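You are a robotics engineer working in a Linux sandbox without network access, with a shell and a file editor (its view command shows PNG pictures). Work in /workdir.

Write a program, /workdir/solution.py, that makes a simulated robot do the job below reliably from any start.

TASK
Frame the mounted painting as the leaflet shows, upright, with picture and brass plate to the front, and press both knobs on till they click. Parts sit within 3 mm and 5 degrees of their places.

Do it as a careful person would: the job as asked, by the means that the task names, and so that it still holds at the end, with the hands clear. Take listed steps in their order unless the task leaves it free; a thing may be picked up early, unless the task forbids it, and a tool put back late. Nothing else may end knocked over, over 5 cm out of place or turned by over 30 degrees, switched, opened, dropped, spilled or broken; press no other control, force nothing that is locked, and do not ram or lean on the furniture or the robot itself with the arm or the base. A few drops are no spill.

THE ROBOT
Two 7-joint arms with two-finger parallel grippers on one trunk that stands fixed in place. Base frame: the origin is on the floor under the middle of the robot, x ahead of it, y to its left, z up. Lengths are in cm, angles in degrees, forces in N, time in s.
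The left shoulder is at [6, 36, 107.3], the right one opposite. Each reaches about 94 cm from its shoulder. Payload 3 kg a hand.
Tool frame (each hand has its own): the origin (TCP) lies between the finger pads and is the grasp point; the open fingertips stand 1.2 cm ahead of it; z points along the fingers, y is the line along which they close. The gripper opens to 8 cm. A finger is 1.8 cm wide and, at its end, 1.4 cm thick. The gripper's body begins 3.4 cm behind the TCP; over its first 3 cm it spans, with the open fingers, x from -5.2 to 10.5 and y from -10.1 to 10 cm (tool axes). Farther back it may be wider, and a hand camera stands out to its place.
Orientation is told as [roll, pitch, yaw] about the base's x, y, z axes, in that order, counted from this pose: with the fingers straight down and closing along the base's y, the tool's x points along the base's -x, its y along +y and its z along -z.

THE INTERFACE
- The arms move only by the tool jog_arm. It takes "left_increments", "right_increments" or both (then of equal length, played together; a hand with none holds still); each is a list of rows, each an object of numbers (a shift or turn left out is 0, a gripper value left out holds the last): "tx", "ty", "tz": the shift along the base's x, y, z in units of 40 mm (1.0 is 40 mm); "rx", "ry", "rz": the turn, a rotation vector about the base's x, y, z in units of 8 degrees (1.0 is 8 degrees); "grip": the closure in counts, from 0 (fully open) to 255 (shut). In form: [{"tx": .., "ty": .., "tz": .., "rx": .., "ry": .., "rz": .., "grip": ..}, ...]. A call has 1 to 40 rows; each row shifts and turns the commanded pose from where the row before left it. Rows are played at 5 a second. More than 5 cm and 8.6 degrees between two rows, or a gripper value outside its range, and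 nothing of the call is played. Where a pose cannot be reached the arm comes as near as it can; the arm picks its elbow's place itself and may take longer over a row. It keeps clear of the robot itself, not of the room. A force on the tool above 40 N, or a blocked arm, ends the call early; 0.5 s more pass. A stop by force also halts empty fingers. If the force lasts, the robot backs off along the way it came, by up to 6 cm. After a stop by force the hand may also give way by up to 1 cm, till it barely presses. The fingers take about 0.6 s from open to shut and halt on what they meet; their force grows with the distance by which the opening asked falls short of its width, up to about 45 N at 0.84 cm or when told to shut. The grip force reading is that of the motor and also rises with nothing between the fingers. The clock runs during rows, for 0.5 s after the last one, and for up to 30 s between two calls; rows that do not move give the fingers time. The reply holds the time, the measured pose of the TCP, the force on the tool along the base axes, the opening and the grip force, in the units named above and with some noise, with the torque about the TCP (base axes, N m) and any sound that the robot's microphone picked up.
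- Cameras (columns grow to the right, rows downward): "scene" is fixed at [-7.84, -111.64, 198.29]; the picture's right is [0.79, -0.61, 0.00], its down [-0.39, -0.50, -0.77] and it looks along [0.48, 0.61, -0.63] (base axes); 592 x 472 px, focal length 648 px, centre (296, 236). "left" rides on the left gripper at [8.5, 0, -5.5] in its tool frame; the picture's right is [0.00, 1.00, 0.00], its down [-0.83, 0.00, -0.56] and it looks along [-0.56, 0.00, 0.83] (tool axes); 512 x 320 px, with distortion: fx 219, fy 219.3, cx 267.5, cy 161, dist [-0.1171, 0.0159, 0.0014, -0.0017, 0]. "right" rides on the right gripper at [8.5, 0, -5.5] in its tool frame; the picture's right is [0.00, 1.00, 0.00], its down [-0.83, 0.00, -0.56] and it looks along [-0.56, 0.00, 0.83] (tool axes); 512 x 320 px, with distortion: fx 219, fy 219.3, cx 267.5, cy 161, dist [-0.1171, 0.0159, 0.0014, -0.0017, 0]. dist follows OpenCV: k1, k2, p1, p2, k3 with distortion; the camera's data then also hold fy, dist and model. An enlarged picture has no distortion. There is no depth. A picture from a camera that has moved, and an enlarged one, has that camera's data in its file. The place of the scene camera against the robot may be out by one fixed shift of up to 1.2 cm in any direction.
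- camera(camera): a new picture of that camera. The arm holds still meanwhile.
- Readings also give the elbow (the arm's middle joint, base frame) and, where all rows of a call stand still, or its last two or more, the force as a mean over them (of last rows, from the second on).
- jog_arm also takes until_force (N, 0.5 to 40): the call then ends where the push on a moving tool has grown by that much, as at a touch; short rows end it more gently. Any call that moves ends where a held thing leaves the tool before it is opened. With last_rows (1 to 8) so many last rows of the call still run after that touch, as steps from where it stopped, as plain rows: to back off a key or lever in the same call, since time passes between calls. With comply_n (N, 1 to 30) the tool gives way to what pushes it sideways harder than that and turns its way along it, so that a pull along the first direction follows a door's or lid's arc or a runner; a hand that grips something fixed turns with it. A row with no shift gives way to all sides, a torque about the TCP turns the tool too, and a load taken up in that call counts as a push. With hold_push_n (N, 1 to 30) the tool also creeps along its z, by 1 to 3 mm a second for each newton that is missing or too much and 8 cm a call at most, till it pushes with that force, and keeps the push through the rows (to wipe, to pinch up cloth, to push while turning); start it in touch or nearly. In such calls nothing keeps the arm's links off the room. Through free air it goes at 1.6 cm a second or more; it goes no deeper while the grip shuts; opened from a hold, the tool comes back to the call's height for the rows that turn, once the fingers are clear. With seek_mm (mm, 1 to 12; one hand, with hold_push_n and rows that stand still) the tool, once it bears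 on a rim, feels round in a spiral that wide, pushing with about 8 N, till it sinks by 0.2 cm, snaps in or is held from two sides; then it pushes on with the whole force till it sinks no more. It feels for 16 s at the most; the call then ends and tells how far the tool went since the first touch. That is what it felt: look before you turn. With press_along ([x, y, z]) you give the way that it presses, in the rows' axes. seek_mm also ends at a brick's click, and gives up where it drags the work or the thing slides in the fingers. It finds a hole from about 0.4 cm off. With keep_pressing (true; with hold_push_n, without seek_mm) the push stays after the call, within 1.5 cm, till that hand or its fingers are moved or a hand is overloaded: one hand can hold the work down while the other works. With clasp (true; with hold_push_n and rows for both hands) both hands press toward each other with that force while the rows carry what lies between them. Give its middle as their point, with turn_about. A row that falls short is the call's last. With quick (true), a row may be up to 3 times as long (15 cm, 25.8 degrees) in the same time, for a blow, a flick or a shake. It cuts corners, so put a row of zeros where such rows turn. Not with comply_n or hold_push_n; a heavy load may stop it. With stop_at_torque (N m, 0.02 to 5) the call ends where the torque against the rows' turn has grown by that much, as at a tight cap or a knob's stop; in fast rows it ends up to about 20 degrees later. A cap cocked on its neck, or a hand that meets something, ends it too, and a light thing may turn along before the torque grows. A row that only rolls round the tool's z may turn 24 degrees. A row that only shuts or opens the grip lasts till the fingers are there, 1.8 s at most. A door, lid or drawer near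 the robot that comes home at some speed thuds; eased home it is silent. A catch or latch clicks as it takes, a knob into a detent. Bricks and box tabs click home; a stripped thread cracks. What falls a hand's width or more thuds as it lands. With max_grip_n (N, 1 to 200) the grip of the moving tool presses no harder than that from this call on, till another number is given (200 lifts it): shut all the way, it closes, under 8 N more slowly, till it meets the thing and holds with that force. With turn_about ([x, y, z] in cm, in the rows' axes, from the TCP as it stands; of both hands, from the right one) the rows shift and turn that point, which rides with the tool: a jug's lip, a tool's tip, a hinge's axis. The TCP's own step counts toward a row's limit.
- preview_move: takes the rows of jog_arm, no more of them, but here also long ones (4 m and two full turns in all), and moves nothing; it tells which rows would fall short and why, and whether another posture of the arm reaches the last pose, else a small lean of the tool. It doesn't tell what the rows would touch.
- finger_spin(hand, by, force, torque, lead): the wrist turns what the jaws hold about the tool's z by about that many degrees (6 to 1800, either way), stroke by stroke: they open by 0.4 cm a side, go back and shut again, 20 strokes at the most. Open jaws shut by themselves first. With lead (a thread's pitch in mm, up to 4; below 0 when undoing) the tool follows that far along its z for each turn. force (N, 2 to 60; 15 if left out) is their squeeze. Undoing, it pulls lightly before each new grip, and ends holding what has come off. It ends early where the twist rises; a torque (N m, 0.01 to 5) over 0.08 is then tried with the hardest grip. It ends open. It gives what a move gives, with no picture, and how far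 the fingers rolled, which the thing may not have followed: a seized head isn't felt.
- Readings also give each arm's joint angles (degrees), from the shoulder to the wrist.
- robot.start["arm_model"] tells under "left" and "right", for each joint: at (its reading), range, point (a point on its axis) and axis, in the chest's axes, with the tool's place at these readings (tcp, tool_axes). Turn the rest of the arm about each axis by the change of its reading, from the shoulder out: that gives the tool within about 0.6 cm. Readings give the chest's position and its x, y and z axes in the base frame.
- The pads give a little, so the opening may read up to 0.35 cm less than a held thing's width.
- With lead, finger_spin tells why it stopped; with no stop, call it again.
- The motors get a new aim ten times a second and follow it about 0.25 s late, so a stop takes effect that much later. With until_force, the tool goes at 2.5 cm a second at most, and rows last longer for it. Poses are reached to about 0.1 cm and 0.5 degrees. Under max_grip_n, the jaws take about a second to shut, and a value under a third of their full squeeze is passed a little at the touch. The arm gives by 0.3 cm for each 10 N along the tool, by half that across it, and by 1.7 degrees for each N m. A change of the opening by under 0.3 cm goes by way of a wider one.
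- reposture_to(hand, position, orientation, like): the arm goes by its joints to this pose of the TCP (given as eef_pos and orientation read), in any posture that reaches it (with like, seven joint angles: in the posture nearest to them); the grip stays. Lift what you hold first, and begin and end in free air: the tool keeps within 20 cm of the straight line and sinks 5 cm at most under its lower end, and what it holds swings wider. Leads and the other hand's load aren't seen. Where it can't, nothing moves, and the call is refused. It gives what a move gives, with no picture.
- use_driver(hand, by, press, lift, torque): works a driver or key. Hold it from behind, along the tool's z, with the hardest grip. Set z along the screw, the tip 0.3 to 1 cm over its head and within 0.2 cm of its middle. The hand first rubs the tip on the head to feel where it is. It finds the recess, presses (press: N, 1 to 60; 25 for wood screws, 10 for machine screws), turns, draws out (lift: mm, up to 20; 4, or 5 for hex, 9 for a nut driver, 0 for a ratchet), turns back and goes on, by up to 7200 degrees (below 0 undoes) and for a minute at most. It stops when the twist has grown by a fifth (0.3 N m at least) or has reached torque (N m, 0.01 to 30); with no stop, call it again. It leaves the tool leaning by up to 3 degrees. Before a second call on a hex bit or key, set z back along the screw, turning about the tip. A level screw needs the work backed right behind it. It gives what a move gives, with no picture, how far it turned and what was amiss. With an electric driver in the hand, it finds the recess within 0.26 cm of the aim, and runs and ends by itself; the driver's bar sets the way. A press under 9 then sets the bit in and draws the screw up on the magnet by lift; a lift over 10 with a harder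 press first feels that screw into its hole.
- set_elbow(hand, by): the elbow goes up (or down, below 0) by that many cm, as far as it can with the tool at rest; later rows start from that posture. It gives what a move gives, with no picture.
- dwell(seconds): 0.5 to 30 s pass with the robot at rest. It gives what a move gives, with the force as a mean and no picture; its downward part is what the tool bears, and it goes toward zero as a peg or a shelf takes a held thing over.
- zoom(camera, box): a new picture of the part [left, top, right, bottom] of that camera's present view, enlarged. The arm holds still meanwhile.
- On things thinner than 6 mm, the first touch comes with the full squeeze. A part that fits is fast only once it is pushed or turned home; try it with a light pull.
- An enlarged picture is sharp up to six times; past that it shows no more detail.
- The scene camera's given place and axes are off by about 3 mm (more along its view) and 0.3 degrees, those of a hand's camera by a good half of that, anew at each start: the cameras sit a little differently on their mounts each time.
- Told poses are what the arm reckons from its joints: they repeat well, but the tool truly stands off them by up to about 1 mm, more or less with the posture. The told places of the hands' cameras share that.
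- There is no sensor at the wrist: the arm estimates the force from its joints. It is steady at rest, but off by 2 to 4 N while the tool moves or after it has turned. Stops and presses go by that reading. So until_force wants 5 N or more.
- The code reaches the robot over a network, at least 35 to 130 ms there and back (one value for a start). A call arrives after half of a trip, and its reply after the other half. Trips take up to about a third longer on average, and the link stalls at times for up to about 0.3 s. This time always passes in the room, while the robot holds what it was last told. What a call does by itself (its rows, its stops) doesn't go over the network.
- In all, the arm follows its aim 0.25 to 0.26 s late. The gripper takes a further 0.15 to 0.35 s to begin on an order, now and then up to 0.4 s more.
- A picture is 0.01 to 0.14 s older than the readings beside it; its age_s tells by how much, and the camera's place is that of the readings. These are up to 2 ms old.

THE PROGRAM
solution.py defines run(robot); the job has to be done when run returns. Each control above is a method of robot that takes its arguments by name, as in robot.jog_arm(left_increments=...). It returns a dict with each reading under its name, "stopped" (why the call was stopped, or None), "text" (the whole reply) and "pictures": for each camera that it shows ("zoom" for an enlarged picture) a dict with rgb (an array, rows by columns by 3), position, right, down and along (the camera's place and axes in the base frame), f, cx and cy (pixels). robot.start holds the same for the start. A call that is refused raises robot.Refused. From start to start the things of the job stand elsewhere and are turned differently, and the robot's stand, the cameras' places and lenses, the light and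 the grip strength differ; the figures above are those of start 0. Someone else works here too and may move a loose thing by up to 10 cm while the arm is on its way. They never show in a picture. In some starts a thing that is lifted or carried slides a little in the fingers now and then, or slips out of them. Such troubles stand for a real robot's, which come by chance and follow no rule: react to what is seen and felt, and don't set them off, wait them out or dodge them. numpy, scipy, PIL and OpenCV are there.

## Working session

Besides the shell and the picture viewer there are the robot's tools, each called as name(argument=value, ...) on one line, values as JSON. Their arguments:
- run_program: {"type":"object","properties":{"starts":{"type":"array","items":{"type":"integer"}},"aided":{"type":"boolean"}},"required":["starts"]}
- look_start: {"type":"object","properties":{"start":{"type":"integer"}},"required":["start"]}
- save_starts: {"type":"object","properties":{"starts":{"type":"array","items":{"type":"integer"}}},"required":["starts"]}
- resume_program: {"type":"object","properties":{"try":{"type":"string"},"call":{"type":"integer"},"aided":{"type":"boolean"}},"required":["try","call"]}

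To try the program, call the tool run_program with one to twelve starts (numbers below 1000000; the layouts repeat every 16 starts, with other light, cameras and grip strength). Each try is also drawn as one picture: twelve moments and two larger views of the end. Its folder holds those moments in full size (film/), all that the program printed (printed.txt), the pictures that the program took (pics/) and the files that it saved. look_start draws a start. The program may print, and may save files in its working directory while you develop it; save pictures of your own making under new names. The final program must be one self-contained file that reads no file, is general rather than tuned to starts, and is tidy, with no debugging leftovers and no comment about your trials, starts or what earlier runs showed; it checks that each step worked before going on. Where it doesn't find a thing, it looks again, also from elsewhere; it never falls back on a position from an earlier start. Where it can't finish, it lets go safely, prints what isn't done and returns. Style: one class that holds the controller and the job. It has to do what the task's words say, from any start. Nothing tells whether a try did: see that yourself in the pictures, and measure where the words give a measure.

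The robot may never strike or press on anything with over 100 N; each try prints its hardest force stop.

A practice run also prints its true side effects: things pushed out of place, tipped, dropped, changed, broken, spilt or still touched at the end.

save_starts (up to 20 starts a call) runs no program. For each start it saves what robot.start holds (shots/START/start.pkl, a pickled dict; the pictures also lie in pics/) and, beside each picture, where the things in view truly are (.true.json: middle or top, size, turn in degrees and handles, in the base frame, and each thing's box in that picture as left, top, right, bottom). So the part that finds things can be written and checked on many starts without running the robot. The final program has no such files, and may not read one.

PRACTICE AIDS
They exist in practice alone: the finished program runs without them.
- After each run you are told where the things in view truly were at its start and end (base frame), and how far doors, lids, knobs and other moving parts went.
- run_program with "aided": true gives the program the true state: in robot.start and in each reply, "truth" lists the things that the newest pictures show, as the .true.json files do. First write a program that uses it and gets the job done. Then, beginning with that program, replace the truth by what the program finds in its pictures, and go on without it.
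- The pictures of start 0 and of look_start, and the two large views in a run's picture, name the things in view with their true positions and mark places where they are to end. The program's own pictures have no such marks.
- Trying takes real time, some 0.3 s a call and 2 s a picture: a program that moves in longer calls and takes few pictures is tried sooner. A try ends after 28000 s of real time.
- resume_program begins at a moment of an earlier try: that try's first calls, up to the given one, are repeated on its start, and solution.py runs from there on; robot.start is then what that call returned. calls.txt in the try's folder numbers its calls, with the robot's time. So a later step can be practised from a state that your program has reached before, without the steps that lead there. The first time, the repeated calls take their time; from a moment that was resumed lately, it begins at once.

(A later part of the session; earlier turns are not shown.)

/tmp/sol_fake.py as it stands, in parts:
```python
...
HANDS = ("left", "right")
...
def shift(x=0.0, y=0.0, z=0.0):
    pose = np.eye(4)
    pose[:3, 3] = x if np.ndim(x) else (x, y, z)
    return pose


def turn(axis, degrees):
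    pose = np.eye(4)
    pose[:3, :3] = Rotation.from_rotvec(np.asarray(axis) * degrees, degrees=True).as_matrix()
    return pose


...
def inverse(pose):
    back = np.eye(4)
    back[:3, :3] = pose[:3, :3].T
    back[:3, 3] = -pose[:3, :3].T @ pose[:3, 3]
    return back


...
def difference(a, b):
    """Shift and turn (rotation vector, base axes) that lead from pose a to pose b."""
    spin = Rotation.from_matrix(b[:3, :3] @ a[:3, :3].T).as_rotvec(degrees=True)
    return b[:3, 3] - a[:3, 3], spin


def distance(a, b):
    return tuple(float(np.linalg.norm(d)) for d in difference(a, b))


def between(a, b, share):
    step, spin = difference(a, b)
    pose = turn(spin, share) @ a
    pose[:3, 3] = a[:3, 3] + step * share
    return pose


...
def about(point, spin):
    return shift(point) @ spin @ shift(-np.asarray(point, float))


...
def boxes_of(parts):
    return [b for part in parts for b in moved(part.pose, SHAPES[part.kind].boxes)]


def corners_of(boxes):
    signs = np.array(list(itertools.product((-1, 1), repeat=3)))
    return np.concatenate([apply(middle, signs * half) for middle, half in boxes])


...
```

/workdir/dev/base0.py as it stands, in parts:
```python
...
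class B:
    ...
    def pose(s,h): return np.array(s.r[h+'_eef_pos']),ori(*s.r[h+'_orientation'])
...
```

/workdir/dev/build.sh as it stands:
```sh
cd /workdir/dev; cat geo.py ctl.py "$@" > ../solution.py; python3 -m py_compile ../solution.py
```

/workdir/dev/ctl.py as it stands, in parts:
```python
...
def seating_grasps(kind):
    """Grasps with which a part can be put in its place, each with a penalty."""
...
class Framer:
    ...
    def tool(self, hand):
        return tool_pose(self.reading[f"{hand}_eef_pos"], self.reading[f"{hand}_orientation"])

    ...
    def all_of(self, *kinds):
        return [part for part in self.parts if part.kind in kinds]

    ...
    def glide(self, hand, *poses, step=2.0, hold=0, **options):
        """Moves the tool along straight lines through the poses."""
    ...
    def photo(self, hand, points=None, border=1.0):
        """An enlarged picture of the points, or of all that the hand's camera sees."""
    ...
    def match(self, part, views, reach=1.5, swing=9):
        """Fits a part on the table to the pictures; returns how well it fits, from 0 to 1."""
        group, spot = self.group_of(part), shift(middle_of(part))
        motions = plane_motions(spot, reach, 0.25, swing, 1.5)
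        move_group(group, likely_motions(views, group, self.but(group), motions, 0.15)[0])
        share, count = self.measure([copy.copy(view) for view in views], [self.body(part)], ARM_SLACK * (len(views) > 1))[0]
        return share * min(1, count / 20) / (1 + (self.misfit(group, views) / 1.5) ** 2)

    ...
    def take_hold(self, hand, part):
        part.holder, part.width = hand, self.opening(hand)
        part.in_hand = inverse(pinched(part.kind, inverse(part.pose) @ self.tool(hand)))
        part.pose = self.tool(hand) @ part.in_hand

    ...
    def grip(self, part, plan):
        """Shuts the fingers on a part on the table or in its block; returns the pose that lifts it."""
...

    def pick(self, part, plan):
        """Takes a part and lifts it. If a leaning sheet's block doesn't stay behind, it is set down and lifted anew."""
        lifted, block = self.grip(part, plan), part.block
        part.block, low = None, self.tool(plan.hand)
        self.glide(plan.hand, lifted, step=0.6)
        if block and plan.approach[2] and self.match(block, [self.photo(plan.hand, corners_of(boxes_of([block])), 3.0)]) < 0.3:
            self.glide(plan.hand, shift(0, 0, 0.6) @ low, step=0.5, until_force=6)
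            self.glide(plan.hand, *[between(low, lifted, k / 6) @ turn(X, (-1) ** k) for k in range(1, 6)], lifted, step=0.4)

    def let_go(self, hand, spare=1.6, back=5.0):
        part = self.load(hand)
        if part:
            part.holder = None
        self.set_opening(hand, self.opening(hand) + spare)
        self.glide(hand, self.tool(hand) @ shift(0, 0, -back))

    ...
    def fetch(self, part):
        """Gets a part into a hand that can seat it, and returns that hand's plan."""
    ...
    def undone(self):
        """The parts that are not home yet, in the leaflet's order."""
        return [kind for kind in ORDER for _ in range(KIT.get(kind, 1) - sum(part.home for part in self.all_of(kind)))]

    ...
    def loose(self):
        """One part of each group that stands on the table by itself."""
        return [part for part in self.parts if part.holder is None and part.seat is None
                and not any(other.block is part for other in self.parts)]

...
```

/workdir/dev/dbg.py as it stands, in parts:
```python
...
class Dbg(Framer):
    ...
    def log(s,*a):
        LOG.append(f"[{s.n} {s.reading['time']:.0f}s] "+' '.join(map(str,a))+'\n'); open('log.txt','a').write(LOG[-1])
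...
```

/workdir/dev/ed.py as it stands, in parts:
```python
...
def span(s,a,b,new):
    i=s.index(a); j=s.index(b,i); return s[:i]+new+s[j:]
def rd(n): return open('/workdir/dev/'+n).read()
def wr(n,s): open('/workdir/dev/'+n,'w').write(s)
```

View /workdir/runs/044_start134/m0331_063_block.jpg

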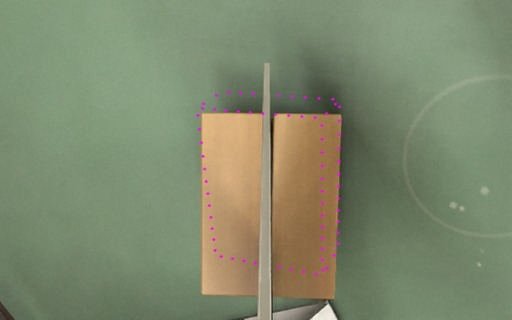

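View /workdir/runs/044_start132/m0310_054_block.jpg

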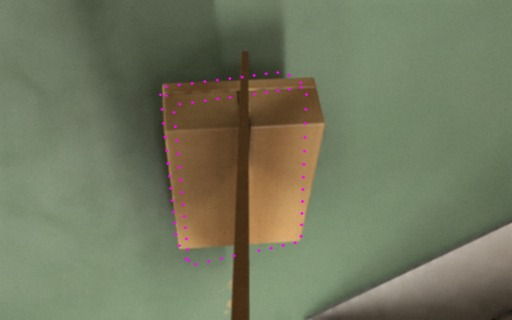

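```bash
cd /workdir/dev; cat dbg.py | head -150; python3 -m pyflakes geo.py 2>&1 | head -3; awk 'length>125' geo.py ctl.py | wc -l; awk 'length>130' geo.py ctl.py | wc -l
```

```text
import pickle, time, traceback, warnings
warnings.filterwarnings('ignore')
np.set_printoptions(precision=2, suppress=True, linewidth=200)
TN={'frame plinth':'plinth','grooved post':'post','clear pane':'pane','window mount':'mount','mounted painting':'painting','backing board':'board','top rail':'rail','brass knob':'knob','slotted block':'block','framing leaflet':'leaflet'}
LOG=[]
class Dbg(Framer):
    n=0; nm=0; truth=None; quiet=False
    def log(s,*a):
        LOG.append(f"[{s.n} {s.reading['time']:.0f}s] "+' '.join(map(str,a))+'\n'); open('log.txt','a').write(LOG[-1])
    def send(s,control,**a):
        try: r=Framer.send(s,control,**a)
        except s.robot.Refused as e:
            s.log('REFUSED',control,e); raise
        s.n+=1
        ex=[l for l in r['text'].split('\n') if not l.startswith(('left_','right_','time','chest','left joints','right joints','stops so far'))]
        if control in('jog_arm','reposture_to','dwell'):
            h=a.get('hand') or ('left' if 'left_increments' in a else 'right')
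            if ex or 'until_force' in a or 'hold_push_n' in a: s.log('   ',control[:3],h,{k:v for k,v in a.items() if k in('until_force','hold_push_n')},r[h+'_eef_pos'],'F',r[h+'_force'],'w',r[h+'_grip_width'],[e[:110] for e in ex])
            if 'other arm' in r['text']:
                A=s.whole_arm(h); B=s.whole_arm(OTHER[h]); G=np.array([[box_clearance([np.eye(4)],[x],[y])[0] for y in B] for x in A])
                s.log('NOTE arms',round(G.min(),1),[int(x) for x in np.unravel_index(G.argmin(),G.shape)],s.angles(h),s.angles(OTHER[h]),ex)
            if 'passed its limit' in r['text'] or 'thud' in r['text']: s.log('NOTE',ex)
            if control=='reposture_to' and np.abs(s.angles(h)-a['like']).max()>12: s.log('POSTURE off',s.angles(h),np.array(a['like']))
        if control=='zoom' and 'truth' in r:
            s.truth=s.truth or {}
            for t in r['truth']: s.truth[(TN.get(t['name']),)+tuple(t['centre'])]=(s.n,t)
            s.last_truth=r['truth']
        return r
    def measure(s,views,bodies,camera_slack=0.0,**o):
        if s.quiet: return Framer.measure(s,views,bodies,camera_slack,**o)
        pre=pickle.dumps(([SimpleNamespace(**{k:v for k,v in vars(w).items() if k not in('lab','tint')}) for w in views],bodies,s.but([p for b in bodies for p in b[0]]),camera_slack,o))
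        old=[b[0][0].pose for b in bodies]; vp=[w.pose for w in views]
        res=Framer.measure(s,views,bodies,camera_slack,**o); s.nm+=1
        name=f'm{s.n:04d}_{s.nm:03d}_{bodies[0][0][0].kind}'.replace(' ','')
        open(name+'.pkl','wb').write(pre)
        allp=s.parts; ims=[]
        for w in views:
            im=w.rgb[:,:,::-1].copy()
            for k,b in enumerate(bodies):
                P,_,_=edge_points(w,b[0],s.but(b[0]),12.)
                for u in project(w,P): cv2.circle(im,(int(u[0]*8),int(u[1]*8)),6,[(255,0,255),(255,255,0),(0,255,255),(255,0,0)][k%4],-1,cv2.LINE_AA,3)
            ims.append(im)
        cv2.imwrite(name+'.jpg',np.hstack(ims) if len(ims)<4 else np.vstack([np.hstack((ims+[ims[0]*0]*2)[i:i+3]) for i in range(0,len(ims),3)]),[1,92])
        s.log('  fit',name,[(b[0][0].kind,round(float(m[0]),2),m[1],np.r_[difference(o_,b[0][0].pose)]) for b,m,o_ in zip(bodies[:3],res,old)],[np.r_[difference(a,w.pose)] for a,w in zip(vp,views)][:1] if np.max(camera_slack)>0 else '')
        return res
    def take_hold(s,hand,part):
        Framer.take_hold(s,hand,part); g=inverse(part.in_hand)
        s.log('hold',hand,part.kind,'at',g[:3,3],'z',g[:3,2],'w',s.opening(hand),'tool',s.tool(hand)[:3,3],'q',s.angles(hand).round())
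    def settle(s,hand,goal,tip,**k):
        n=s.n; Framer.settle(s,hand,goal,tip,**k)
        s.log('  settled',s.n-n,'miss',apply(s.tool(hand),tip)-apply(goal,tip),difference(goal,s.tool(hand))[1])
    def try_entry(s,part,seat,aside):
        r=Framer.try_entry(s,part,seat,aside); P=inverse(s.plinth.pose@shift(seat[:3,3]))@part.pose
        s.log('TAP',part.kind,part.holder,aside,'in' if r else 'OUT','depth',round(s.depth(part,seat),2),'foot',apply(P,[0,0,-TENON*(part.kind=='post')])[:2],difference(s.plinth.pose@seat,part.pose)[1]); return r
    def calibrate(s,h):
        a=s.mount[h]; Framer.calibrate(s,h); s.log('CAL',h,np.r_[difference(np.eye(4),inverse(a)@s.mount[h])])
    def examine(s,k):
        a=k.pose; s.hush(Framer.examine,k); s.log('examined',k.kind,middle_of(k),'turned',round(distance(a,k.pose)[1]),'up',round(k.pose[2,2],1),getattr(s,'qs',[])[-6:]); s.qs=[]
    def match(s,*a):
        q=Framer.match(s,*a); s.qs=getattr(s,'qs',[])[-8:]+[round(float(q),2)]; return q
    def wedged(s,v,*a):
        r=Framer.wedged(s,v,*a)
        if r: s.log('NOTE wedged')
        return r
    def save(s,tag):
        pickle.dump({k:v for k,v in vars(s).items() if k not in('robot','reading')},open(f'state_{tag}.pkl','wb')); s.log('STATE',tag,'cpu',round(time.process_time()))
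    def install(s,part):
        s.save(f'{s.n}'); s.log('=== install',part.kind); Framer.install(s,part)
    def park(s,part,*k):
        s.log('=== park',part.kind,middle_of(part)); Framer.park(s,part,*k); s.log('parked',middle_of(part))
    def ribbing(s,*a):
        r=Framer.ribbing(s,*a); s.log('  ribbing',r); return r
    def slide_aside(s,p,k):
        s.log('=== slide',p.kind,middle_of(p)); Framer.slide_aside(s,p,k); s.log('slid',middle_of(p),yaw_of(p.pose))
    def grip(s,p,plan):
        if plan: s.log('  grip',p.kind,plan.hand,plan.approach[1:],plan.approach[0][:3,3],round(plan.cost,1))
        return Framer.grip(s,p,plan)
    def report(s,e):
        s.log('TROUBLE',e,[x.name for x in traceback.extract_tb(e.__traceback__) if x.name not in('run','work','attempt')][-5:]); s.ntr=getattr(s,'ntr',0)+1
        s.save(f'{s.n}')
        if s.ntr>=MAXT : raise SystemError('stop')
    def read_table(s,views):
        pickle.dump(([SimpleNamespace(**{k:v for k,v in vars(w).items() if k not in('lab','tint')}) for w in views],s.parts,s.table_tint),open(f'survey_{s.n}.pkl','wb'))
        s.quiet=True; Framer.read_table(s,views); s.quiet=False
        s.log('SURVEY',len(s.parts),[(p.kind,middle_of(p).round(1).tolist()) for p in s.loose()])
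    def hush(s,f,*a,**k):
        q,s.quiet=s.quiet,True
        try: return f(s,*a,**k)
        finally: s.quiet=q
    def draw(s,views,part,tag):
        s.nm+=1; name=f'm{s.n:04d}_{s.nm:03d}_{part.kind}_{tag}'; ims=[]
        for w in views:
            im=w.rgb[:,:,::-1].copy()
            for u in project(w,edge_points(w,[part],s.but([part]),12.)[0]): cv2.circle(im,(int(u[0]*8),int(u[1]*8)),6,(255,0,255),-1,cv2.LINE_AA,3)
            ims.append(im)
        cv2.imwrite(name+'.jpg',np.hstack(ims),[1,92]); return name
    def dump(s,views,part,*rest):
        return pickle.dumps(([SimpleNamespace(**{k:v for k,v in vars(w).items() if k not in('lab','tint')}) for w in views],part,s.but([part]),rest))
    def refind(s,part,views,*a):
        pre=s.dump(views,part,*a); old=part.pose
        try: s.hush(Framer.refind,part,views,*a)
        finally:
            name=s.draw(views,part,'refind'); open(name+'.pkl','wb').write(pre); new=part.pose
            q=s.hush(Framer.match,part,views,0,0); move_group(s.group_of(part),new@inverse(part.pose))
            s.log('  ',name,round(q,2),np.r_[difference(old,new)],'up',round(new[2,2],1))
    def best_fit(s,part,views,motions,frame,slack,*a):
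        pre=s.dump(views,part,frame,slack); old=part.pose
        q=s.hush(Framer.best_fit,part,views,motions,frame,slack,*a)
        name=s.draw(views,part,'best'); open(name+'.pkl','wb').write(pre)
        d=difference(inverse(frame)@old,inverse(frame)@part.pose)
        s.log('  ',name,round(q,2),np.r_[d],'NOTE slid' if part.holder and distance(old,part.pose)[0]>0.7 else '')
        return q
    def still_there(s,part,hand):
        group,before=s.group_of(part),part.pose; views=[s.photo(hand, corners_of(boxes_of(group)), 1.5)]
        share,count=s.hush(Framer.measure,views,[s.body(part)])[0]; d=difference(before,part.pose)
        s.log('  ',s.draw(views,part,'still'),round(share,2),count,np.r_[d]); move_group(group, before @ inverse(part.pose))
        return share > 0.45 or count < 15
    def work_free(s,p):
        s.log('NOTE work_free',p.kind,middle_of(p)); r=Framer.work_free(s,p); s.log('freed',r,middle_of(p)); return r
    def drag(s,p,place,tips):
        a=middle_of(p); r=Framer.drag(s,p,place,tips)
        if r: s.log('NOTE dragged' if p.kind!='plinth' else 'dragged',p.kind,a,'->',middle_of(p),'miss',distance(p.pose,place))
        return r
    def retrieve(s,p):
        s.save(f'{s.n}'); s.log('NOTE retrieve',p.kind,middle_of(p),p.pose[:3,0]); Framer.retrieve(s,p)
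    def find_picture(s,p,v):
        a=p.pose; Framer.find_picture(s,p,v); s.log('NOTE picture',round(distance(a,p.pose)[1]),s.shares(v,'leaves',p.pose,LEAVES))
    def pick(s,p,plan):
        b=p.block; a=b and b.pose; Framer.pick(s,p,plan)
        if b and plan.approach[2]: s.log('NOTE hooked',plan.approach[2],'block',s.qs[-1],np.r_[difference(a,b.pose)])
    def look_over(s):
        s.log('=== look over'); Framer.look_over(s)
    def shares(s,v,what,*a):
        r=Framer.shares(s,v,what,*a)
        if not s.undone(): s.log('  shares',what,r)
        return r
    def press(s,p):
        s.log('NOTE press',p.kind); Framer.press(s,p)
    def check_seat(s,part,hand):
        r=Framer.check_seat(s,part,hand); s.log('seat',part.kind,np.array(r)); return r
MAXT=14
def run(robot):
    d=Dbg(robot)
    try: d.run()
    except SystemError: pass
    except Exception: d.log(traceback.format_exc())
    open('log.txt','w').write(''.join(LOG)); print(''.join(l[:160]+'\n'*(len(l)>160) for l in LOG if 'TROUBLE' in l or 'Traceback' in l or 'NOTE' in l),'undone',d.undone(),d.faults)
python3.13: No module named pyflakes
20
6
```

```bash
cd /workdir/runs/044_start132; ls | head -20; grep -n "m0310_054" -B14 -A10 log.txt | cut -c1-220; cd ../044_start134; grep -n "m0331_063" -B10 -A8 log.txt | cut -c1-220
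```

```text
calls.txt
film
film.png
log.txt
m0001_001_openpads.jpg
m0001_001_openpads.pkl
m0002_002_openpads.jpg
m0002_002_openpads.pkl
m0032_003_plinth_refind.jpg
m0032_003_plinth_refind.pkl
m0037_004_rail_refind.jpg
m0037_004_rail_refind.pkl
m0044_005_post_refind.jpg
m0044_005_post_refind.pkl
m0055_006_post_refind.jpg
m0055_006_post_refind.pkl
m0063_007_knob_refind.jpg
m0063_007_knob_refind.pkl
m0069_008_knob_refind.jpg
m0069_008_knob_refind.pkl
121-[282 435s]   grip mount left (0, 0) [ 0.    0.   15.55] 0.2
122-[291 449s]    m0291_048_mount_refind 0.98 [ 0.13 -0.17 -0.   -0.21 -0.23  0.5 ] up 1.0
123-[293 453s]     jog left {'until_force': 9} [71.59, 9.23, 91.07] F [-1.2, 0.2, 0.2] w 3.17 []
124-[294 453s]    m0294_049_mount_still 1.0 108 [-0.06  0.01  0.    0.03  0.03 -0.02]
125-[295 454s] hold left mount at [ 0.   -0.05 15.46] z [-0.  0. -1.] w 0.13 tool [71.59  9.23 91.06] q [  14.   38.   10.   87.   -8.   56. -102.]
126-[299 461s]   fit m0299_050_mount [('mount', 0.92, 109, array([-0.01,  0.06,  0.  ,  0.19,  0.32,  0.35]))] 
127-[300 461s]    m0300_051_mount_still 0.94 130 [ 0.02 -0.02 -0.   -0.01 -0.01 -0.03]
128-[300 461s] slid [66.25 12.52 84.68] -29.246649042358527
129-[300 461s]   grip board left (0, 36) [ 0.   3.  15.1] 4.8
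130-[303 464s]    m0303_052_board_refind 0.85 [-0.03 -0.2   0.   -0.01 -0.25  0.79] up 1.0
131-[305 468s]     jog left {'until_force': 9} [89.83, 9.1, 90.39] F [2.0, 0.6, -0.5] w 4.83 []
132-[306 468s]    m0306_053_board_still 0.77 103 [-0.19 -0.07  0.01  0.11  1.24 -0.67]
133-[307 471s]     jog left {'until_force': 9} [83.87, 9.7, 90.86] F [-2.0, -0.5, 0.6] w 4.83 []
134-[308 473s] hold left board at [-0.    2.93 15.14] z [ 0.  0. -1.] w 0.21 tool [83.89  9.69 90.91] q [ 18.  52.   1.  68.  -8.  42. -71.]
135:[310 475s]   fit m0310_054_block [('block', 0.37, 125, array([ 0.08, -0.02, -0.  , -0.  , -0.  , -0.26]))] 
136-[310 475s] NOTE hooked 36 block 0.37 [-0.95 -0.21  0.   -0.01 -0.25  2.03]
137-[321 487s]    m0321_055_board_best 1.08 [ 0.13  0.01  0.11 -0.01 -0.27  0.  ] 
138-[321 487s]   fit m0321_056_board [('board', 1.0, 98, array([ 0.01,  0.01,  0.04,  0.21, -0.01,  0.  ])), ('plinth', 0.97, 252, array([ 0.03,  0.02, -0.02, -0.01, -0.05,  0.07]))] [array([ 0.05, -0.01,  0.12,  0.01,  
139-[323 491s]     jog left {'until_force': 8} [65.49, -5.2, 111.16] F [0.4, -0.2, 1.7] w 0.21 []
140-[326 491s]    m0326_057_board_best 1.08 [-0.03  0.02  0.15 -0.02  0.02 -0.  ] 
141-[326 491s]   fit m0326_058_board [('board', 1.0, 103, array([ 0.01,  0.01,  0.12, -0.03, -0.01,  0.  ])), ('plinth', 0.96, 250, array([-0.03, -0.02, -0.02, -0.04, -0.09, -0.01]))] [array([ 0.02, -0.01,  0.11, -0.06, 
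142-[334 500s]   settled 8 miss [ 0.01 -0.01 -0.4 ] [-0.12  0.17 -0.06]
143-[335 502s]     jog left {'until_force': 6} [65.45, -4.49, 110.11] F [-0.9, -0.8, 0.4] w 0.21 []
144-[336 505s]     jog left {'until_force': 8} [65.41, -5.11, 109.58] F [0.1, 0.5, -1.2] w 0.21 []
145-[339 505s]    m0339_059_board_best 1.05 [-0.02  0.    0.12  0.   -0.    0.  ] 
143-[315 478s]    m0315_060_board_best 1.08 [-0.05 -0.    0.08  0.01  0.12 -0.03] 
144-[315 478s] seat board [1.08 0.08]
145-[315 478s] STATE 315 cpu 59
146-[315 478s] === install painting
147-[315 478s]   grip painting right (0, 42) [ 0.  -3.  15.1] 5.8
148-[324 491s]    m0324_061_painting_refind 0.89 [-0.21 -0.18 -0.   -0.04 -0.04 -0.59] up 1.0
149-[326 495s]     jog right {'until_force': 9} [94.37, -37.29, 90.13] F [-0.8, 0.9, 1.3] w 4.79 []
150-[327 495s]    m0327_062_painting_still 0.85 107 [ 0.04  0.06 -0.    0.14  0.23  0.23]
151-[328 498s]     jog right {'until_force': 9} [88.41, -33.6, 90.85] F [0.6, 0.0, 0.9] w 4.79 []
152-[329 500s] hold right painting at [-0.   -3.01 15.23] z [ 0. -0. -1.] w 0.15 tool [ 88.41 -33.6   90.85] q [  4.  53.  -0.  66. -19.  43. -44.]
153:[331 502s]   fit m0331_063_block [('block', 0.22, 120, array([ 0.09, -0.03, -0.  ,  0.  , -0.  , -1.15]))] 
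154-[332 504s]     jog right {'until_force': 6} [88.4, -33.53, 91.61] F [-0.4, -0.7, 1.9] w 0.15 []
155-[333 507s] NOTE hooked 42 block 0.16 [-0.37  1.04 -0.   -0.04 -0.04  2.75]
156-[345 520s]    m0345_064_painting_best 1.04 [-0.15 -0.    0.31  0.    0.02 -0.  ] 
157-[345 520s]   fit m0345_065_painting [('painting', 0.93, 98, array([ 0.  ,  0.1 ,  0.1 , -0.02, -0.  ,  0.  ])), ('plinth', 0.96, 426, array([ 0.02,  0.17,  0.08,  0.06, -0.03, -0.06]))] [array([-0.06,  0.07,  0.07,  
158-[347 524s]     jog right {'until_force': 8} [64.84, -12.49, 111.35] F [0.8, -1.0, -0.7] w 0.15 []
159-[350 524s]    m0350_066_painting_best 1.08 [ 0.07  0.    0.15 -0.01  0.   -0.  ] 
160-[350 524s]   fit m0350_067_painting [('painting', 1.0, 123, array([ 0.  ,  0.04,  0.15,  0.06, -0.  ,  0.  ])), ('plinth', 0.95, 409, array([ 0.06, -0.04,  0.02,  0.04, -0.11,  0.07]))] [array([-0.05,  0.02,  0.07,  
161-[352 527s]   settled 2 miss [ 0.    0.   -0.13] [0.04 0.02 0.44]
```

```bash
cd /workdir/runs; grep -H "NOTE hooked" 04[0-4]_*/log.txt | cut -c1-130; python3 - <<'E'
import glob,cv2,numpy as np
fs=sorted(glob.glob('/workdir/runs/044_*/m*_block.jpg'))
ims=[]
for f in fs:
    im=cv2.resize(cv2.imread(f),(320,200)); cv2.putText(im,f.split('/')[-2][-3:]+' '+f.split('/')[-1][:5],(4,16),0,0.5,(255,255,255),1); ims.append(im)
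while len(ims)%5: ims.append(ims[0]*0)
cv2.imwrite('/tmp/blocks.png',np.vstack([np.hstack(ims[i:i+5]) for i in range(0,len(ims),5)])); print(len(fs))
E
```

```text
044_start123/log.txt:[338 548s] NOTE hooked 24 block 0.92 [-0.71 -0.07 -0.    0.05 -0.16  0.49]
044_start123/log.txt:[382 604s] NOTE hooked 18 block 0.92 [-0.66  0.18 -0.    0.04 -0.25 -0.46]
044_start124/log.txt:[360 581s] NOTE hooked 36 block 0.93 [-0.98 -0.63 -0.    0.   -0.01 -0.59]
044_start124/log.txt:[403 637s] NOTE hooked 12 block 0.94 [-0.49  0.15 -0.    0.03 -0.11 -0.17]
044_start125/log.txt:[338 527s] NOTE hooked 12 block 0.93 [-0.74 -0.16 -0.    0.02 -0.1   1.98]
044_start125/log.txt:[387 586s] NOTE hooked 12 block 0.97 [-0.28  0.24 -0.    0.02  0.04 -0.07]
044_start126/log.txt:[454 718s] NOTE hooked 18 block 0.8 [-0.42 -0.36  0.    0.02 -0.04  0.45]
044_start126/log.txt:[500 777s] NOTE hooked 36 block 1.0 [-1.55  0.12  0.   -0.03  0.09 -0.16]
044_start127/log.txt:[345 540s] NOTE hooked 42 block 0.97 [-1.54 -0.46  0.   -0.    0.01 -0.46]
044_start127/log.txt:[387 593s] NOTE hooked 6 block 0.97 [-0.24  0.4   0.    0.07  0.14  0.85]
044_start128/log.txt:[314 483s] NOTE hooked 36 block 0.98 [-1.17 -0.07 -0.   -0.01 -0.12  0.1 ]
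044_start128/log.txt:[362 542s] NOTE hooked 6 block 0.98 [-0.62  0.25 -0.    0.    0.08 -2.76]
044_start129/log.txt:[377 633s] NOTE hooked 24 block 1.0 [-0.76 -0.14  0.   -0.01 -0.1   0.06]
044_start129/log.txt:[423 695s] NOTE hooked 30 block 0.33 [-0.68  1.09 -0.   -0.02 -0.09  1.61]
044_start130/log.txt:[398 628s] NOTE hooked 30 block 0.96 [-0.93  0.03 -0.   -0.01 -0.21  0.45]
044_start130/log.txt:[441 684s] NOTE hooked 6 block 0.97 [-0.35  0.19 -0.   -0.03  0.08  0.29]
044_start131/log.txt:[359 555s] NOTE hooked 30 block 0.97 [-0.82 -0.35  0.    0.07 -0.26 -0.59]
044_start131/log.txt:[401 610s] NOTE hooked 6 block 1.0 [-0.12  0.4   0.    0.03  0.03 -0.11]
044_start132/log.txt:[310 475s] NOTE hooked 36 block 0.37 [-0.95 -0.21  0.   -0.01 -0.25  2.03]
044_start132/log.txt:[373 553s] NOTE hooked 12 block 0.95 [-0.44 -0.07 -0.    0.02  0.06 -0.55]
044_start133/log.txt:[287 456s] NOTE hooked 24 block 0.94 [-0.61 -0.21 -0.   -0.   -0.1   0.27]
044_start133/log.txt:[336 517s] NOTE hooked 12 block 0.98 [-0.56  0.31 -0.    0.01  0.05  0.01]
044_start133/log.txt:[426 639s] NOTE hooked 6 block 0.98 [-0.49  0.21  0.    0.4  -0.71 -1.74]
044_start134/log.txt:[285 444s] NOTE hooked 18 block 0.72 [-0.57  0.06 -0.    0.01 -0.05  1.53]
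044_start134/log.txt:[333 507s] NOTE hooked 42 block 0.16 [-0.37  1.04 -0.   -0.04 -0.04  2.75]
25
```

View /tmp/blocks.png

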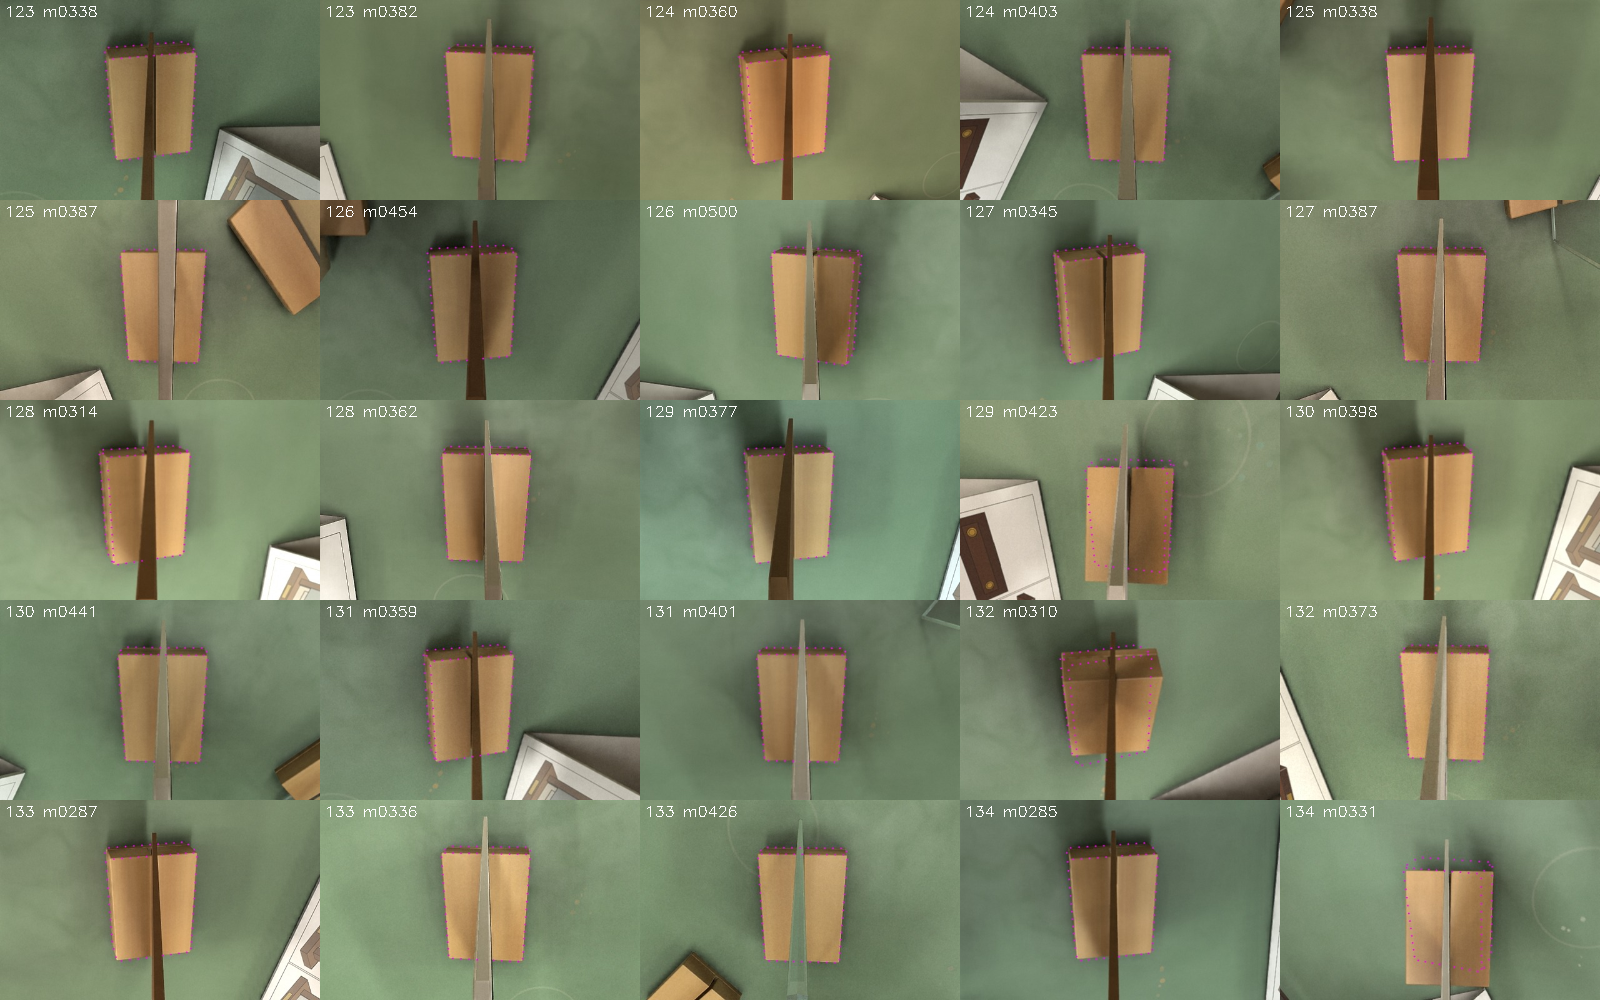

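```bash
cd /workdir/dev; cat mkres.py; cat stop.py; for s in 129 132 134; do grep -n "STATE\|=== install\|hooked" ../runs/044_start$s/log.txt | cut -c1-100 | sed -n 1,18p; echo; done
```

```text
import sys,base64,zlib,os
run,k,tag=sys.argv[1:4]
b=base64.b64encode(zlib.compress(open(f'/workdir/runs/{run}_start{k}/state_{tag}.pkl','rb').read())).decode()
open('res.py','w').write(f'''
import base64,zlib
_old=Dbg.__init__
def _init(s,robot):
    s.robot,s.reading=robot,robot.start
    s.__dict__.update(pickle.loads(zlib.decompress(base64.b64decode("{b}")))); s.ntr=0
    if not hasattr(s,'facing'): s.facing={{k:X for k in GROOVE_X}}; s.site=s.plinth.pose
    for p in s.parts:
        for q in (p,p.block):
            if q is not None and not hasattr(q,'fell'): q.fell=False
Dbg.__init__=_init
Dbg.calibrate=lambda s,h:None
''')
os.system('sh build.sh dbg.py res.py '+' '.join(sys.argv[4:]))

MAXT=5
_inst=Dbg.install
def _install(s,part):
    _inst(s,part)
    if part.fell: s.log('NOTE recovered',part.kind); raise SystemError('stop')
Dbg.install=_install
66:[150 267s] STATE 150 cpu 56
67:[150 267s] === install post
71:[157 277s] STATE 157 cpu 58
75:[188 329s] STATE 188 cpu 66
76:[188 329s] === install post
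86:[202 355s] STATE 202 cpu 67
90:[236 414s] STATE 236 cpu 77
91:[236 414s] === install post
116:[293 498s] STATE 293 cpu 86
117:[293 498s] === install post
142:[351 596s] STATE 351 cpu 102
143:[351 596s] === install board
160:[377 633s] NOTE hooked 24 block 1.0 [-0.76 -0.14  0.   -0.01 -0.1   0.06]
178:[405 666s] STATE 405 cpu 106
179:[405 666s] === install painting
187:[423 695s] NOTE hooked 30 block 0.33 [-0.68  1.09 -0.   -0.02 -0.09  1.61]
205:[455 735s] STATE 455 cpu 109
206:[455 735s] === install mount

66:[155 260s] STATE 155 cpu 59
67:[155 260s] === install post
92:[214 341s] STATE 214 cpu 66
93:[214 341s] === install post
118:[282 435s] STATE 282 cpu 72
119:[282 435s] === install board
136:[310 475s] NOTE hooked 36 block 0.37 [-0.95 -0.21  0.   -0.01 -0.25  2.03]
154:[345 514s] STATE 345 cpu 75
155:[345 514s] === install painting
172:[373 553s] NOTE hooked 12 block 0.95 [-0.44 -0.07 -0.    0.02  0.06 -0.55]
190:[403 587s] STATE 403 cpu 79
191:[403 587s] === install mount
214:[450 650s] STATE 450 cpu 83
215:[450 650s] === install pane
219:[458 663s] STATE 458 cpu 84
221:[485 703s] STATE 485 cpu 88
222:[485 703s] === install pane
245:[527 760s] STATE 527 cpu 90

66:[155 260s] STATE 155 cpu 43
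67:[155 260s] === install post
92:[205 328s] STATE 205 cpu 49
93:[205 328s] === install post
118:[269 421s] STATE 269 cpu 56
119:[269 421s] === install board
127:[285 444s] NOTE hooked 18 block 0.72 [-0.57  0.06 -0.    0.01 -0.05  1.53]
145:[315 478s] STATE 315 cpu 59
146:[315 478s] === install painting
155:[333 507s] NOTE hooked 42 block 0.16 [-0.37  1.04 -0.   -0.04 -0.04  2.75]
173:[363 541s] STATE 363 cpu 62
174:[363 541s] === install mount
197:[406 609s] STATE 406 cpu 76
198:[406 609s] === install pane
221:[450 667s] STATE 450 cpu 81
222:[450 667s] === install rail
243:[487 720s] STATE 487 cpu 84
244:[487 720s] === install knob
```

```bash
cd /workdir/dev; python3 - <<'E'
from ed import *
s=rd('ctl.py')
s=span(s,'    def pick(self, part, plan):','    def let_go(','''    def pick(self, part, plan):
        """Takes a part and lifts it. While a leaning sheet's block hangs on, it is set down and rocked loose."""
        lifted, block = self.grip(part, plan), part.block
        part.block, hand, low = None, plan.hand, self.tool(plan.hand)
        self.glide(hand, lifted, step=0.6)
        for rocking in (1, 2, 2) if block and plan.approach[2] else ():
            expected = block.pose
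            if self.match(block, [self.photo(hand, corners_of(boxes_of([block])), 3.0)], 2.5) > 0.55:
                break
            block.pose = expected
            self.glide(hand, shift(0, 0, 0.6) @ low, step=0.5, until_force=6)
            way = [between(low, lifted, k / 6) @ turn(X, rocking * (-1) ** k) for k in range(1, 6)]
            self.glide(hand, *way, lifted, step=0.4)

''')
wr('ctl.py',s)
E
grep -n "def pick(self" -A18 ctl.py; cat ed.py
cat > stop2.py <<'E'

def _run(s):
    part=[p for p in s.all_of(s.undone()[0]) if not p.home][0]
    b=part.block
    s.fetch(part)
    s.log('NOTE qs',s.qs)
    s.match(b,[s.photo(part.holder,corners_of(boxes_of([b])),3.0)],2.5); s.log('NOTE final',s.qs[-1])
Dbg.run=_run
E
python3 mkres.py 044 134 315 stop2.py
```

```text
835:    def pick(self, part, plan):
836-        """Takes a part and lifts it. While a leaning sheet's block hangs on, it is set down and rocked loose."""
837-        lifted, block = self.grip(part, plan), part.block
838-        part.block, hand, low = None, plan.hand, self.tool(plan.hand)
839-        self.glide(hand, lifted, step=0.6)
840-        for rocking in (1, 2, 2) if block and plan.approach[2] else ():
841-            expected = block.pose
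842-            if self.match(block, [self.photo(hand, corners_of(boxes_of([block])), 3.0)], 2.5) > 0.55:
843-                break
844-            block.pose = expected
845-            self.glide(hand, shift(0, 0, 0.6) @ low, step=0.5, until_force=6)
846-            way = [between(low, lifted, k / 6) @ turn(X, rocking * (-1) ** k) for k in range(1, 6)]
847-            self.glide(hand, *way, lifted, step=0.4)
848-
849-    def let_go(self, hand, spare=1.6, back=5.0):
850-        part = self.load(hand)
851-        if part:
852-            part.holder = None
853-        self.set_opening(hand, self.opening(hand) + spare)
def rep(s,a,b):
    assert s.count(a)>=1,a
    return s.replace(a,b)
def span(s,a,b,new):
    i=s.index(a); j=s.index(b,i); return s[:i]+new+s[j:]
def rd(n): return open('/workdir/dev/'+n).read()
def wr(n,s): open('/workdir/dev/'+n,'w').write(s)
```

resume_program(try="044_start134", call=315)

```text
start 134: the program ran to its end; ended at 503 s after 17 calls; force stops 0; side effects: fr painting is still touched; picture: runs/045_start134/film.png
truly, at the start (base frame, cm): frame plinth middle [80.7, -16.3, 76.2], turned -78.0 degrees; grooved post middle [75.9, -0.7, 76.6], turned -90.0 degrees; grooved post middle [73.9, -36.0, 76.6], turned -91.0 degrees; clear pane middle [78.0, -54.2, 84.5], turned -77.0 degrees; window mount middle [65.7, 9.5, 84.5], turned -118.0 degrees; mounted painting middle [95.5, -34.2, 84.5], turned -121.0 degrees; backing board middle [84.7, 6.9, 84.5], turned -104.0 degrees; top rail middle [62.0, -13.3, 75.7], turned -70.0 degrees; brass knob middle [71.2, -7.5, 76.1], turned -76.0 degrees; brass knob middle [70.7, -18.7, 76.1], turned -87.0 degrees; slotted block middle [65.5, 9.6, 76.3], turned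 -118.0 degrees; slotted block middle [84.6, 6.9, 76.3], turned -104.0 degrees
truly, at the end (base frame, cm): frame plinth middle [64.5, -9.4, 76.2], turned -90.0 degrees; grooved post middle [64.6, -16.3, 86.6], turned 91.0 degrees; grooved post middle [64.4, -2.5, 86.6], turned -89.0 degrees; clear pane middle [78.0, -54.2, 84.5], turned -77.0 degrees; window mount middle [65.7, 9.5, 84.5], turned -118.0 degrees; mounted painting middle [90.6, -31.3, 89.0], turned -122.0 degrees; backing board middle [65.5, -9.4, 86.3], turned -90.0 degrees; top rail middle [64.1, -50.0, 75.7], turned -70.0 degrees; brass knob middle [72.1, -40.1, 76.1], turned -167.0 degrees; brass knob middle [68.1, -42.0, 76.1], turned -66.0 degrees; slotted block middle [94.2, -33.4, 76.3], turned -121.0 degrees; slotted block middle [78.2, -54.2, 76.3], turned -77.0 degrees; framing leaflet middle [106.9, -4.7, 88.3], turned -93.0 degrees; slotted block middle [84.3, 7.0, 76.3], turned -103.0 degrees
[331 503s] NOTE hooked 42 block 0.93 [-1.4   0.66 -0.   -0.02 -0.07 -0.08]
[331 503s] NOTE qs [1.0, 0.94, 0.94, 1.0, 0.98, 0.92, 0.72, 0.88, 0.93]
[332 503s] NOTE final 0.87
 undone ['painting', 'mount', 'pane', 'rail', 'knob', 'knob'] []
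```

```bash
cd /workdir/dev; cat > stop2.py <<'E'

def _run(s):
    part=[p for p in s.all_of(s.undone()[0]) if not p.home][0]
    b=part.block
    hand=min(HANDS,key=s.opening)
    lifted=s.tool(hand); low=lifted@shift(0,0,4.5); part.block=None
    g=min([g for g,_ in seating_grasps(part.kind) if abs(g[2,2])>0.99],key=lambda g:distance(part.pose@g,low)[0]+distance(part.pose@g,low)[1]/20)
    part.pose=lifted@inverse(g); s.take_hold(hand,part)
    for rocking in (1,2,2,0):
        e=b.pose
        q=s.match(b,[s.photo(hand,corners_of(boxes_of([b])),3.0)],2.5); s.log('NOTE q',round(q,2),np.r_[difference(e,b.pose)],s.reading[hand+'_force'])
        if q>0.55 or not rocking: break
        b.pose=e
        s.glide(hand, shift(0, 0, 0.6) @ low, step=0.5, until_force=6)
        way = [between(low, lifted, k / 6) @ turn(X, rocking * (-1) ** k) for k in range(1, 6)]
        s.glide(hand, *way, lifted, step=0.4)
Dbg.run=_run
E
python3 mkres.py 044 134 315 stop2.py; sed -n 327,333p ../runs/044_start134/calls.txt | cut -c1-150; sed -n 307,312p ../runs/044_start132/calls.txt | cut -c1-150;  sed -n 420,425p ../runs/044_start129/calls.txt | cut -c1-150
```

```text
327 494.9 s zoom
328 498.5 s jog_arm
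329 499.8 s jog_arm
330 502.0 s jog_arm
331 502.0 s zoom
332 504.2 s jog_arm
333 507.2 s jog_arm
307 471.3 s jog_arm
308 473.0 s jog_arm
309 475.2 s jog_arm
310 475.2 s zoom
311 476.7 s reposture_to
312 477.9 s reposture_to
420 690.7 s jog_arm
421 692.4 s jog_arm
422 694.6 s jog_arm
423 694.6 s zoom
424 695.8 s reposture_to
425 697.6 s reposture_to
```

resume_program(try="044_start134", call=330)

```text
start 134: the program ran to its end; ended at 521 s after 10 calls; force stops 0; side effects: fr painting is still touched; picture: runs/046_start134/film.png
truly, at the start (base frame, cm): frame plinth middle [80.7, -16.3, 76.2], turned -78.0 degrees; grooved post middle [75.9, -0.7, 76.6], turned -90.0 degrees; grooved post middle [73.9, -36.0, 76.6], turned -91.0 degrees; clear pane middle [78.0, -54.2, 84.5], turned -77.0 degrees; window mount middle [65.7, 9.5, 84.5], turned -118.0 degrees; mounted painting middle [95.5, -34.2, 84.5], turned -121.0 degrees; backing board middle [84.7, 6.9, 84.5], turned -104.0 degrees; top rail middle [62.0, -13.3, 75.7], turned -70.0 degrees; brass knob middle [71.2, -7.5, 76.1], turned -76.0 degrees; brass knob middle [70.7, -18.7, 76.1], turned -87.0 degrees; slotted block middle [65.5, 9.6, 76.3], turned -118.0 degrees; slotted block middle [84.6, 6.9, 76.3], turned -104.0 degrees
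truly, at the end (base frame, cm): frame plinth middle [64.5, -9.4, 76.2], turned -90.0 degrees; grooved post middle [64.6, -16.3, 86.6], turned 91.0 degrees; grooved post middle [64.4, -2.5, 86.6], turned -89.0 degrees; clear pane middle [78.0, -54.2, 84.5], turned -77.0 degrees; window mount middle [65.7, 9.5, 84.5], turned -118.0 degrees; mounted painting middle [90.7, -31.2, 88.7], turned -121.0 degrees; backing board middle [65.5, -9.4, 86.3], turned -90.0 degrees; top rail middle [64.1, -50.0, 75.7], turned -70.0 degrees; brass knob middle [72.1, -40.1, 76.1], turned -167.0 degrees; brass knob middle [68.1, -42.0, 76.1], turned -66.0 degrees; slotted block middle [94.2, -33.5, 76.3], turned -120.0 degrees; slotted block middle [78.2, -54.2, 76.3], turned -77.0 degrees; framing leaflet middle [106.9, -4.7, 88.3], turned -93.0 degrees; slotted block middle [84.3, 7.0, 76.3], turned -103.0 degrees
[316 502s] NOTE q 0.23 [ 0.    1.77 -0.    0.   -0.    1.55] [1.1, 0.0, -0.8]
[319 507s] NOTE q 0.33 [-0.91  0.95 -0.    0.   -0.   -0.8 ] [-0.6, -0.5, 1.4]
[322 514s] NOTE q 0.33 [-0.99  0.77  0.   -0.   -0.    0.49] [2.1, 0.0, -2.5]
[325 521s] NOTE q 0.9 [-1.35  0.59 -0.   -0.    0.    0.65] [-1.9, -0.1, 0.7]
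 undone ['painting', 'mount', 'pane', 'rail', 'knob', 'knob'] []
```

```bash
cd /workdir/runs/046_start134; ls; cat log.txt | cut -c1-200; python3 - <<'E'
import glob,cv2,numpy as np
fs=sorted(glob.glob('m*_block.jpg'))
cv2.imwrite('/tmp/b2.png',np.vstack([np.hstack([cv2.imread(f) for f in fs[i:i+2]]) for i in (0,2)]))
E
```

```text
calls.txt
film
film.png
log.txt
m0316_061_block.jpg
m0316_061_block.pkl
m0319_062_block.jpg
m0319_062_block.pkl
m0322_063_block.jpg
m0322_063_block.pkl
m0325_064_block.jpg
m0325_064_block.pkl
pics
printed.txt
solution.py
[315 502s] hold right painting at [ 0.  -3.  15.1] z [ 0.  0. -1.] w 0.15 tool [ 87.02 -32.72  94.84] q [  4.  47.   1.  72. -18.  44. -44.]
[316 502s]   fit m0316_061_block [('block', 0.23, 118, array([ 0.  ,  0.02, -0.  ,  0.  , -0.  , -1.45]))] 
[316 502s] NOTE q 0.23 [ 0.    1.77 -0.    0.   -0.    1.55] [1.1, 0.0, -0.8]
[317 504s]     jog right {'until_force': 6} [88.5, -33.66, 91.54] F [-1.0, -0.5, 3.7] w 0.15 []
[319 507s]   fit m0319_062_block [('block', 0.33, 123, array([ 0.09,  0.2 , -0.  ,  0.  , -0.  , -0.8 ]))] 
[319 507s] NOTE q 0.33 [-0.91  0.95 -0.    0.   -0.   -0.8 ] [-0.6, -0.5, 1.4]
[320 510s]     jog right {'until_force': 6} [88.45, -33.52, 91.47] F [0.3, 1.6, 1.2] w 0.15 []
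[322 514s]   fit m0322_063_block [('block', 0.33, 125, array([ 0.01,  0.02,  0.  , -0.  , -0.  , -1.01]))] 
[322 514s] NOTE q 0.33 [-0.99  0.77  0.   -0.   -0.    0.49] [2.1, 0.0, -2.5]
[323 517s]     jog right {'until_force': 6} [88.39, -33.56, 91.53] F [-1.9, 0.9, 1.0] w 0.15 ['stopped in row 8 (right hand): the force on the tool changed by as much as was asked; the commanded pose 
[325 521s]   fit m0325_064_block [('block', 0.9, 126, array([ 0.15,  0.09, -0.  , -0.  ,  0.  ,  0.65]))] 
[325 521s] NOTE q 0.9 [-1.35  0.59 -0.   -0.    0.    0.65] [-1.9, -0.1, 0.7]
```

View /tmp/b2.png

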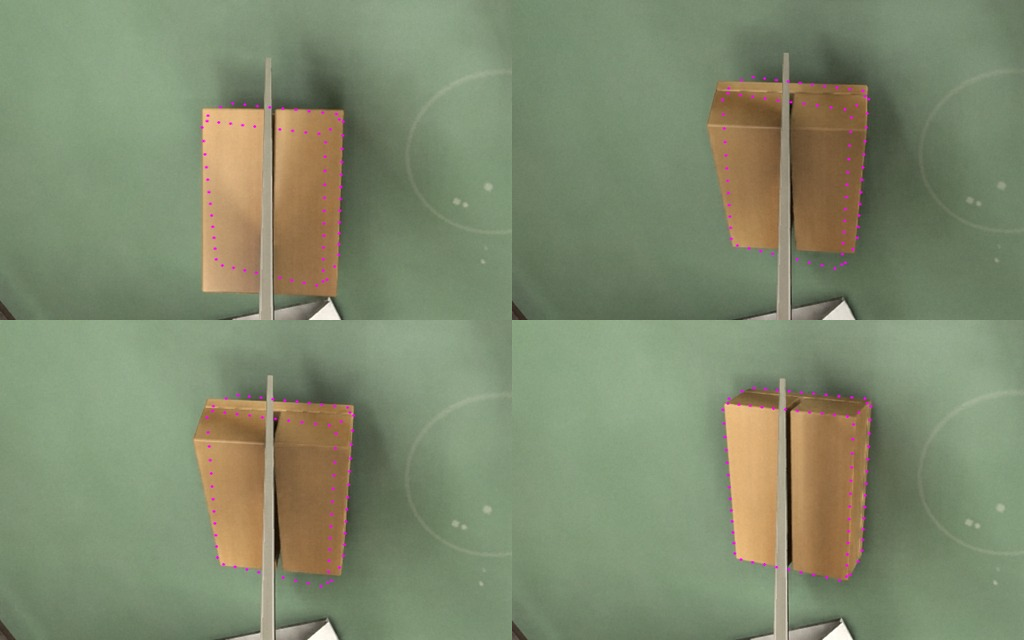

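```bash
cd /workdir/dev; cat > stop2.py <<'E'

def _run(s):
    part=[p for p in s.all_of(s.undone()[0]) if not p.home][0]
    b=part.block
    hand=min(HANDS,key=s.opening)
    lifted=s.tool(hand); low=lifted@shift(0,0,4.5); part.block=None
    g=min([g for g,_ in seating_grasps(part.kind) if abs(g[2,2])>0.99],key=lambda g:distance(part.pose@g,low)[0]+distance(part.pose@g,low)[1]/20)
    part.pose=lifted@inverse(g); s.take_hold(hand,part)
    foot=part.pose[:3,3]
    def rock(axis,a,n=2): return [about(foot,turn(axis,a*(-1)**k))@lifted for k in range(2*n)]+[lifted]
    ways={'twist':rock(part.pose[:3,2],8),'plane':rock(part.pose[:3,0],5),
          'lean':[lifted@turn(X,3*(-1)**k) for k in range(4)]+[lifted],
          'side':[lifted@shift(0.8*(-1)**k) for k in range(4)]+[lifted],
          'bob':[lifted@shift(0,0,1.8*(k%2==0)) for k in range(6)]}
    for name in SEQ+[None]:
        e=b.pose
        q=s.match(b,[s.photo(hand,corners_of(boxes_of([b])),3.0)],2.5); s.log('NOTE q',round(q,2),np.r_[difference(e,b.pose)],'next',name)
        if q>0.55 or not name: break
        b.pose=e
        s.glide(hand,*ways[name],step=1.0)
Dbg.run=_run
SEQ=['twist','plane','lean','side','bob']
E
python3 mkres.py 044 134 315 stop2.py
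```

```text
(no output)
```

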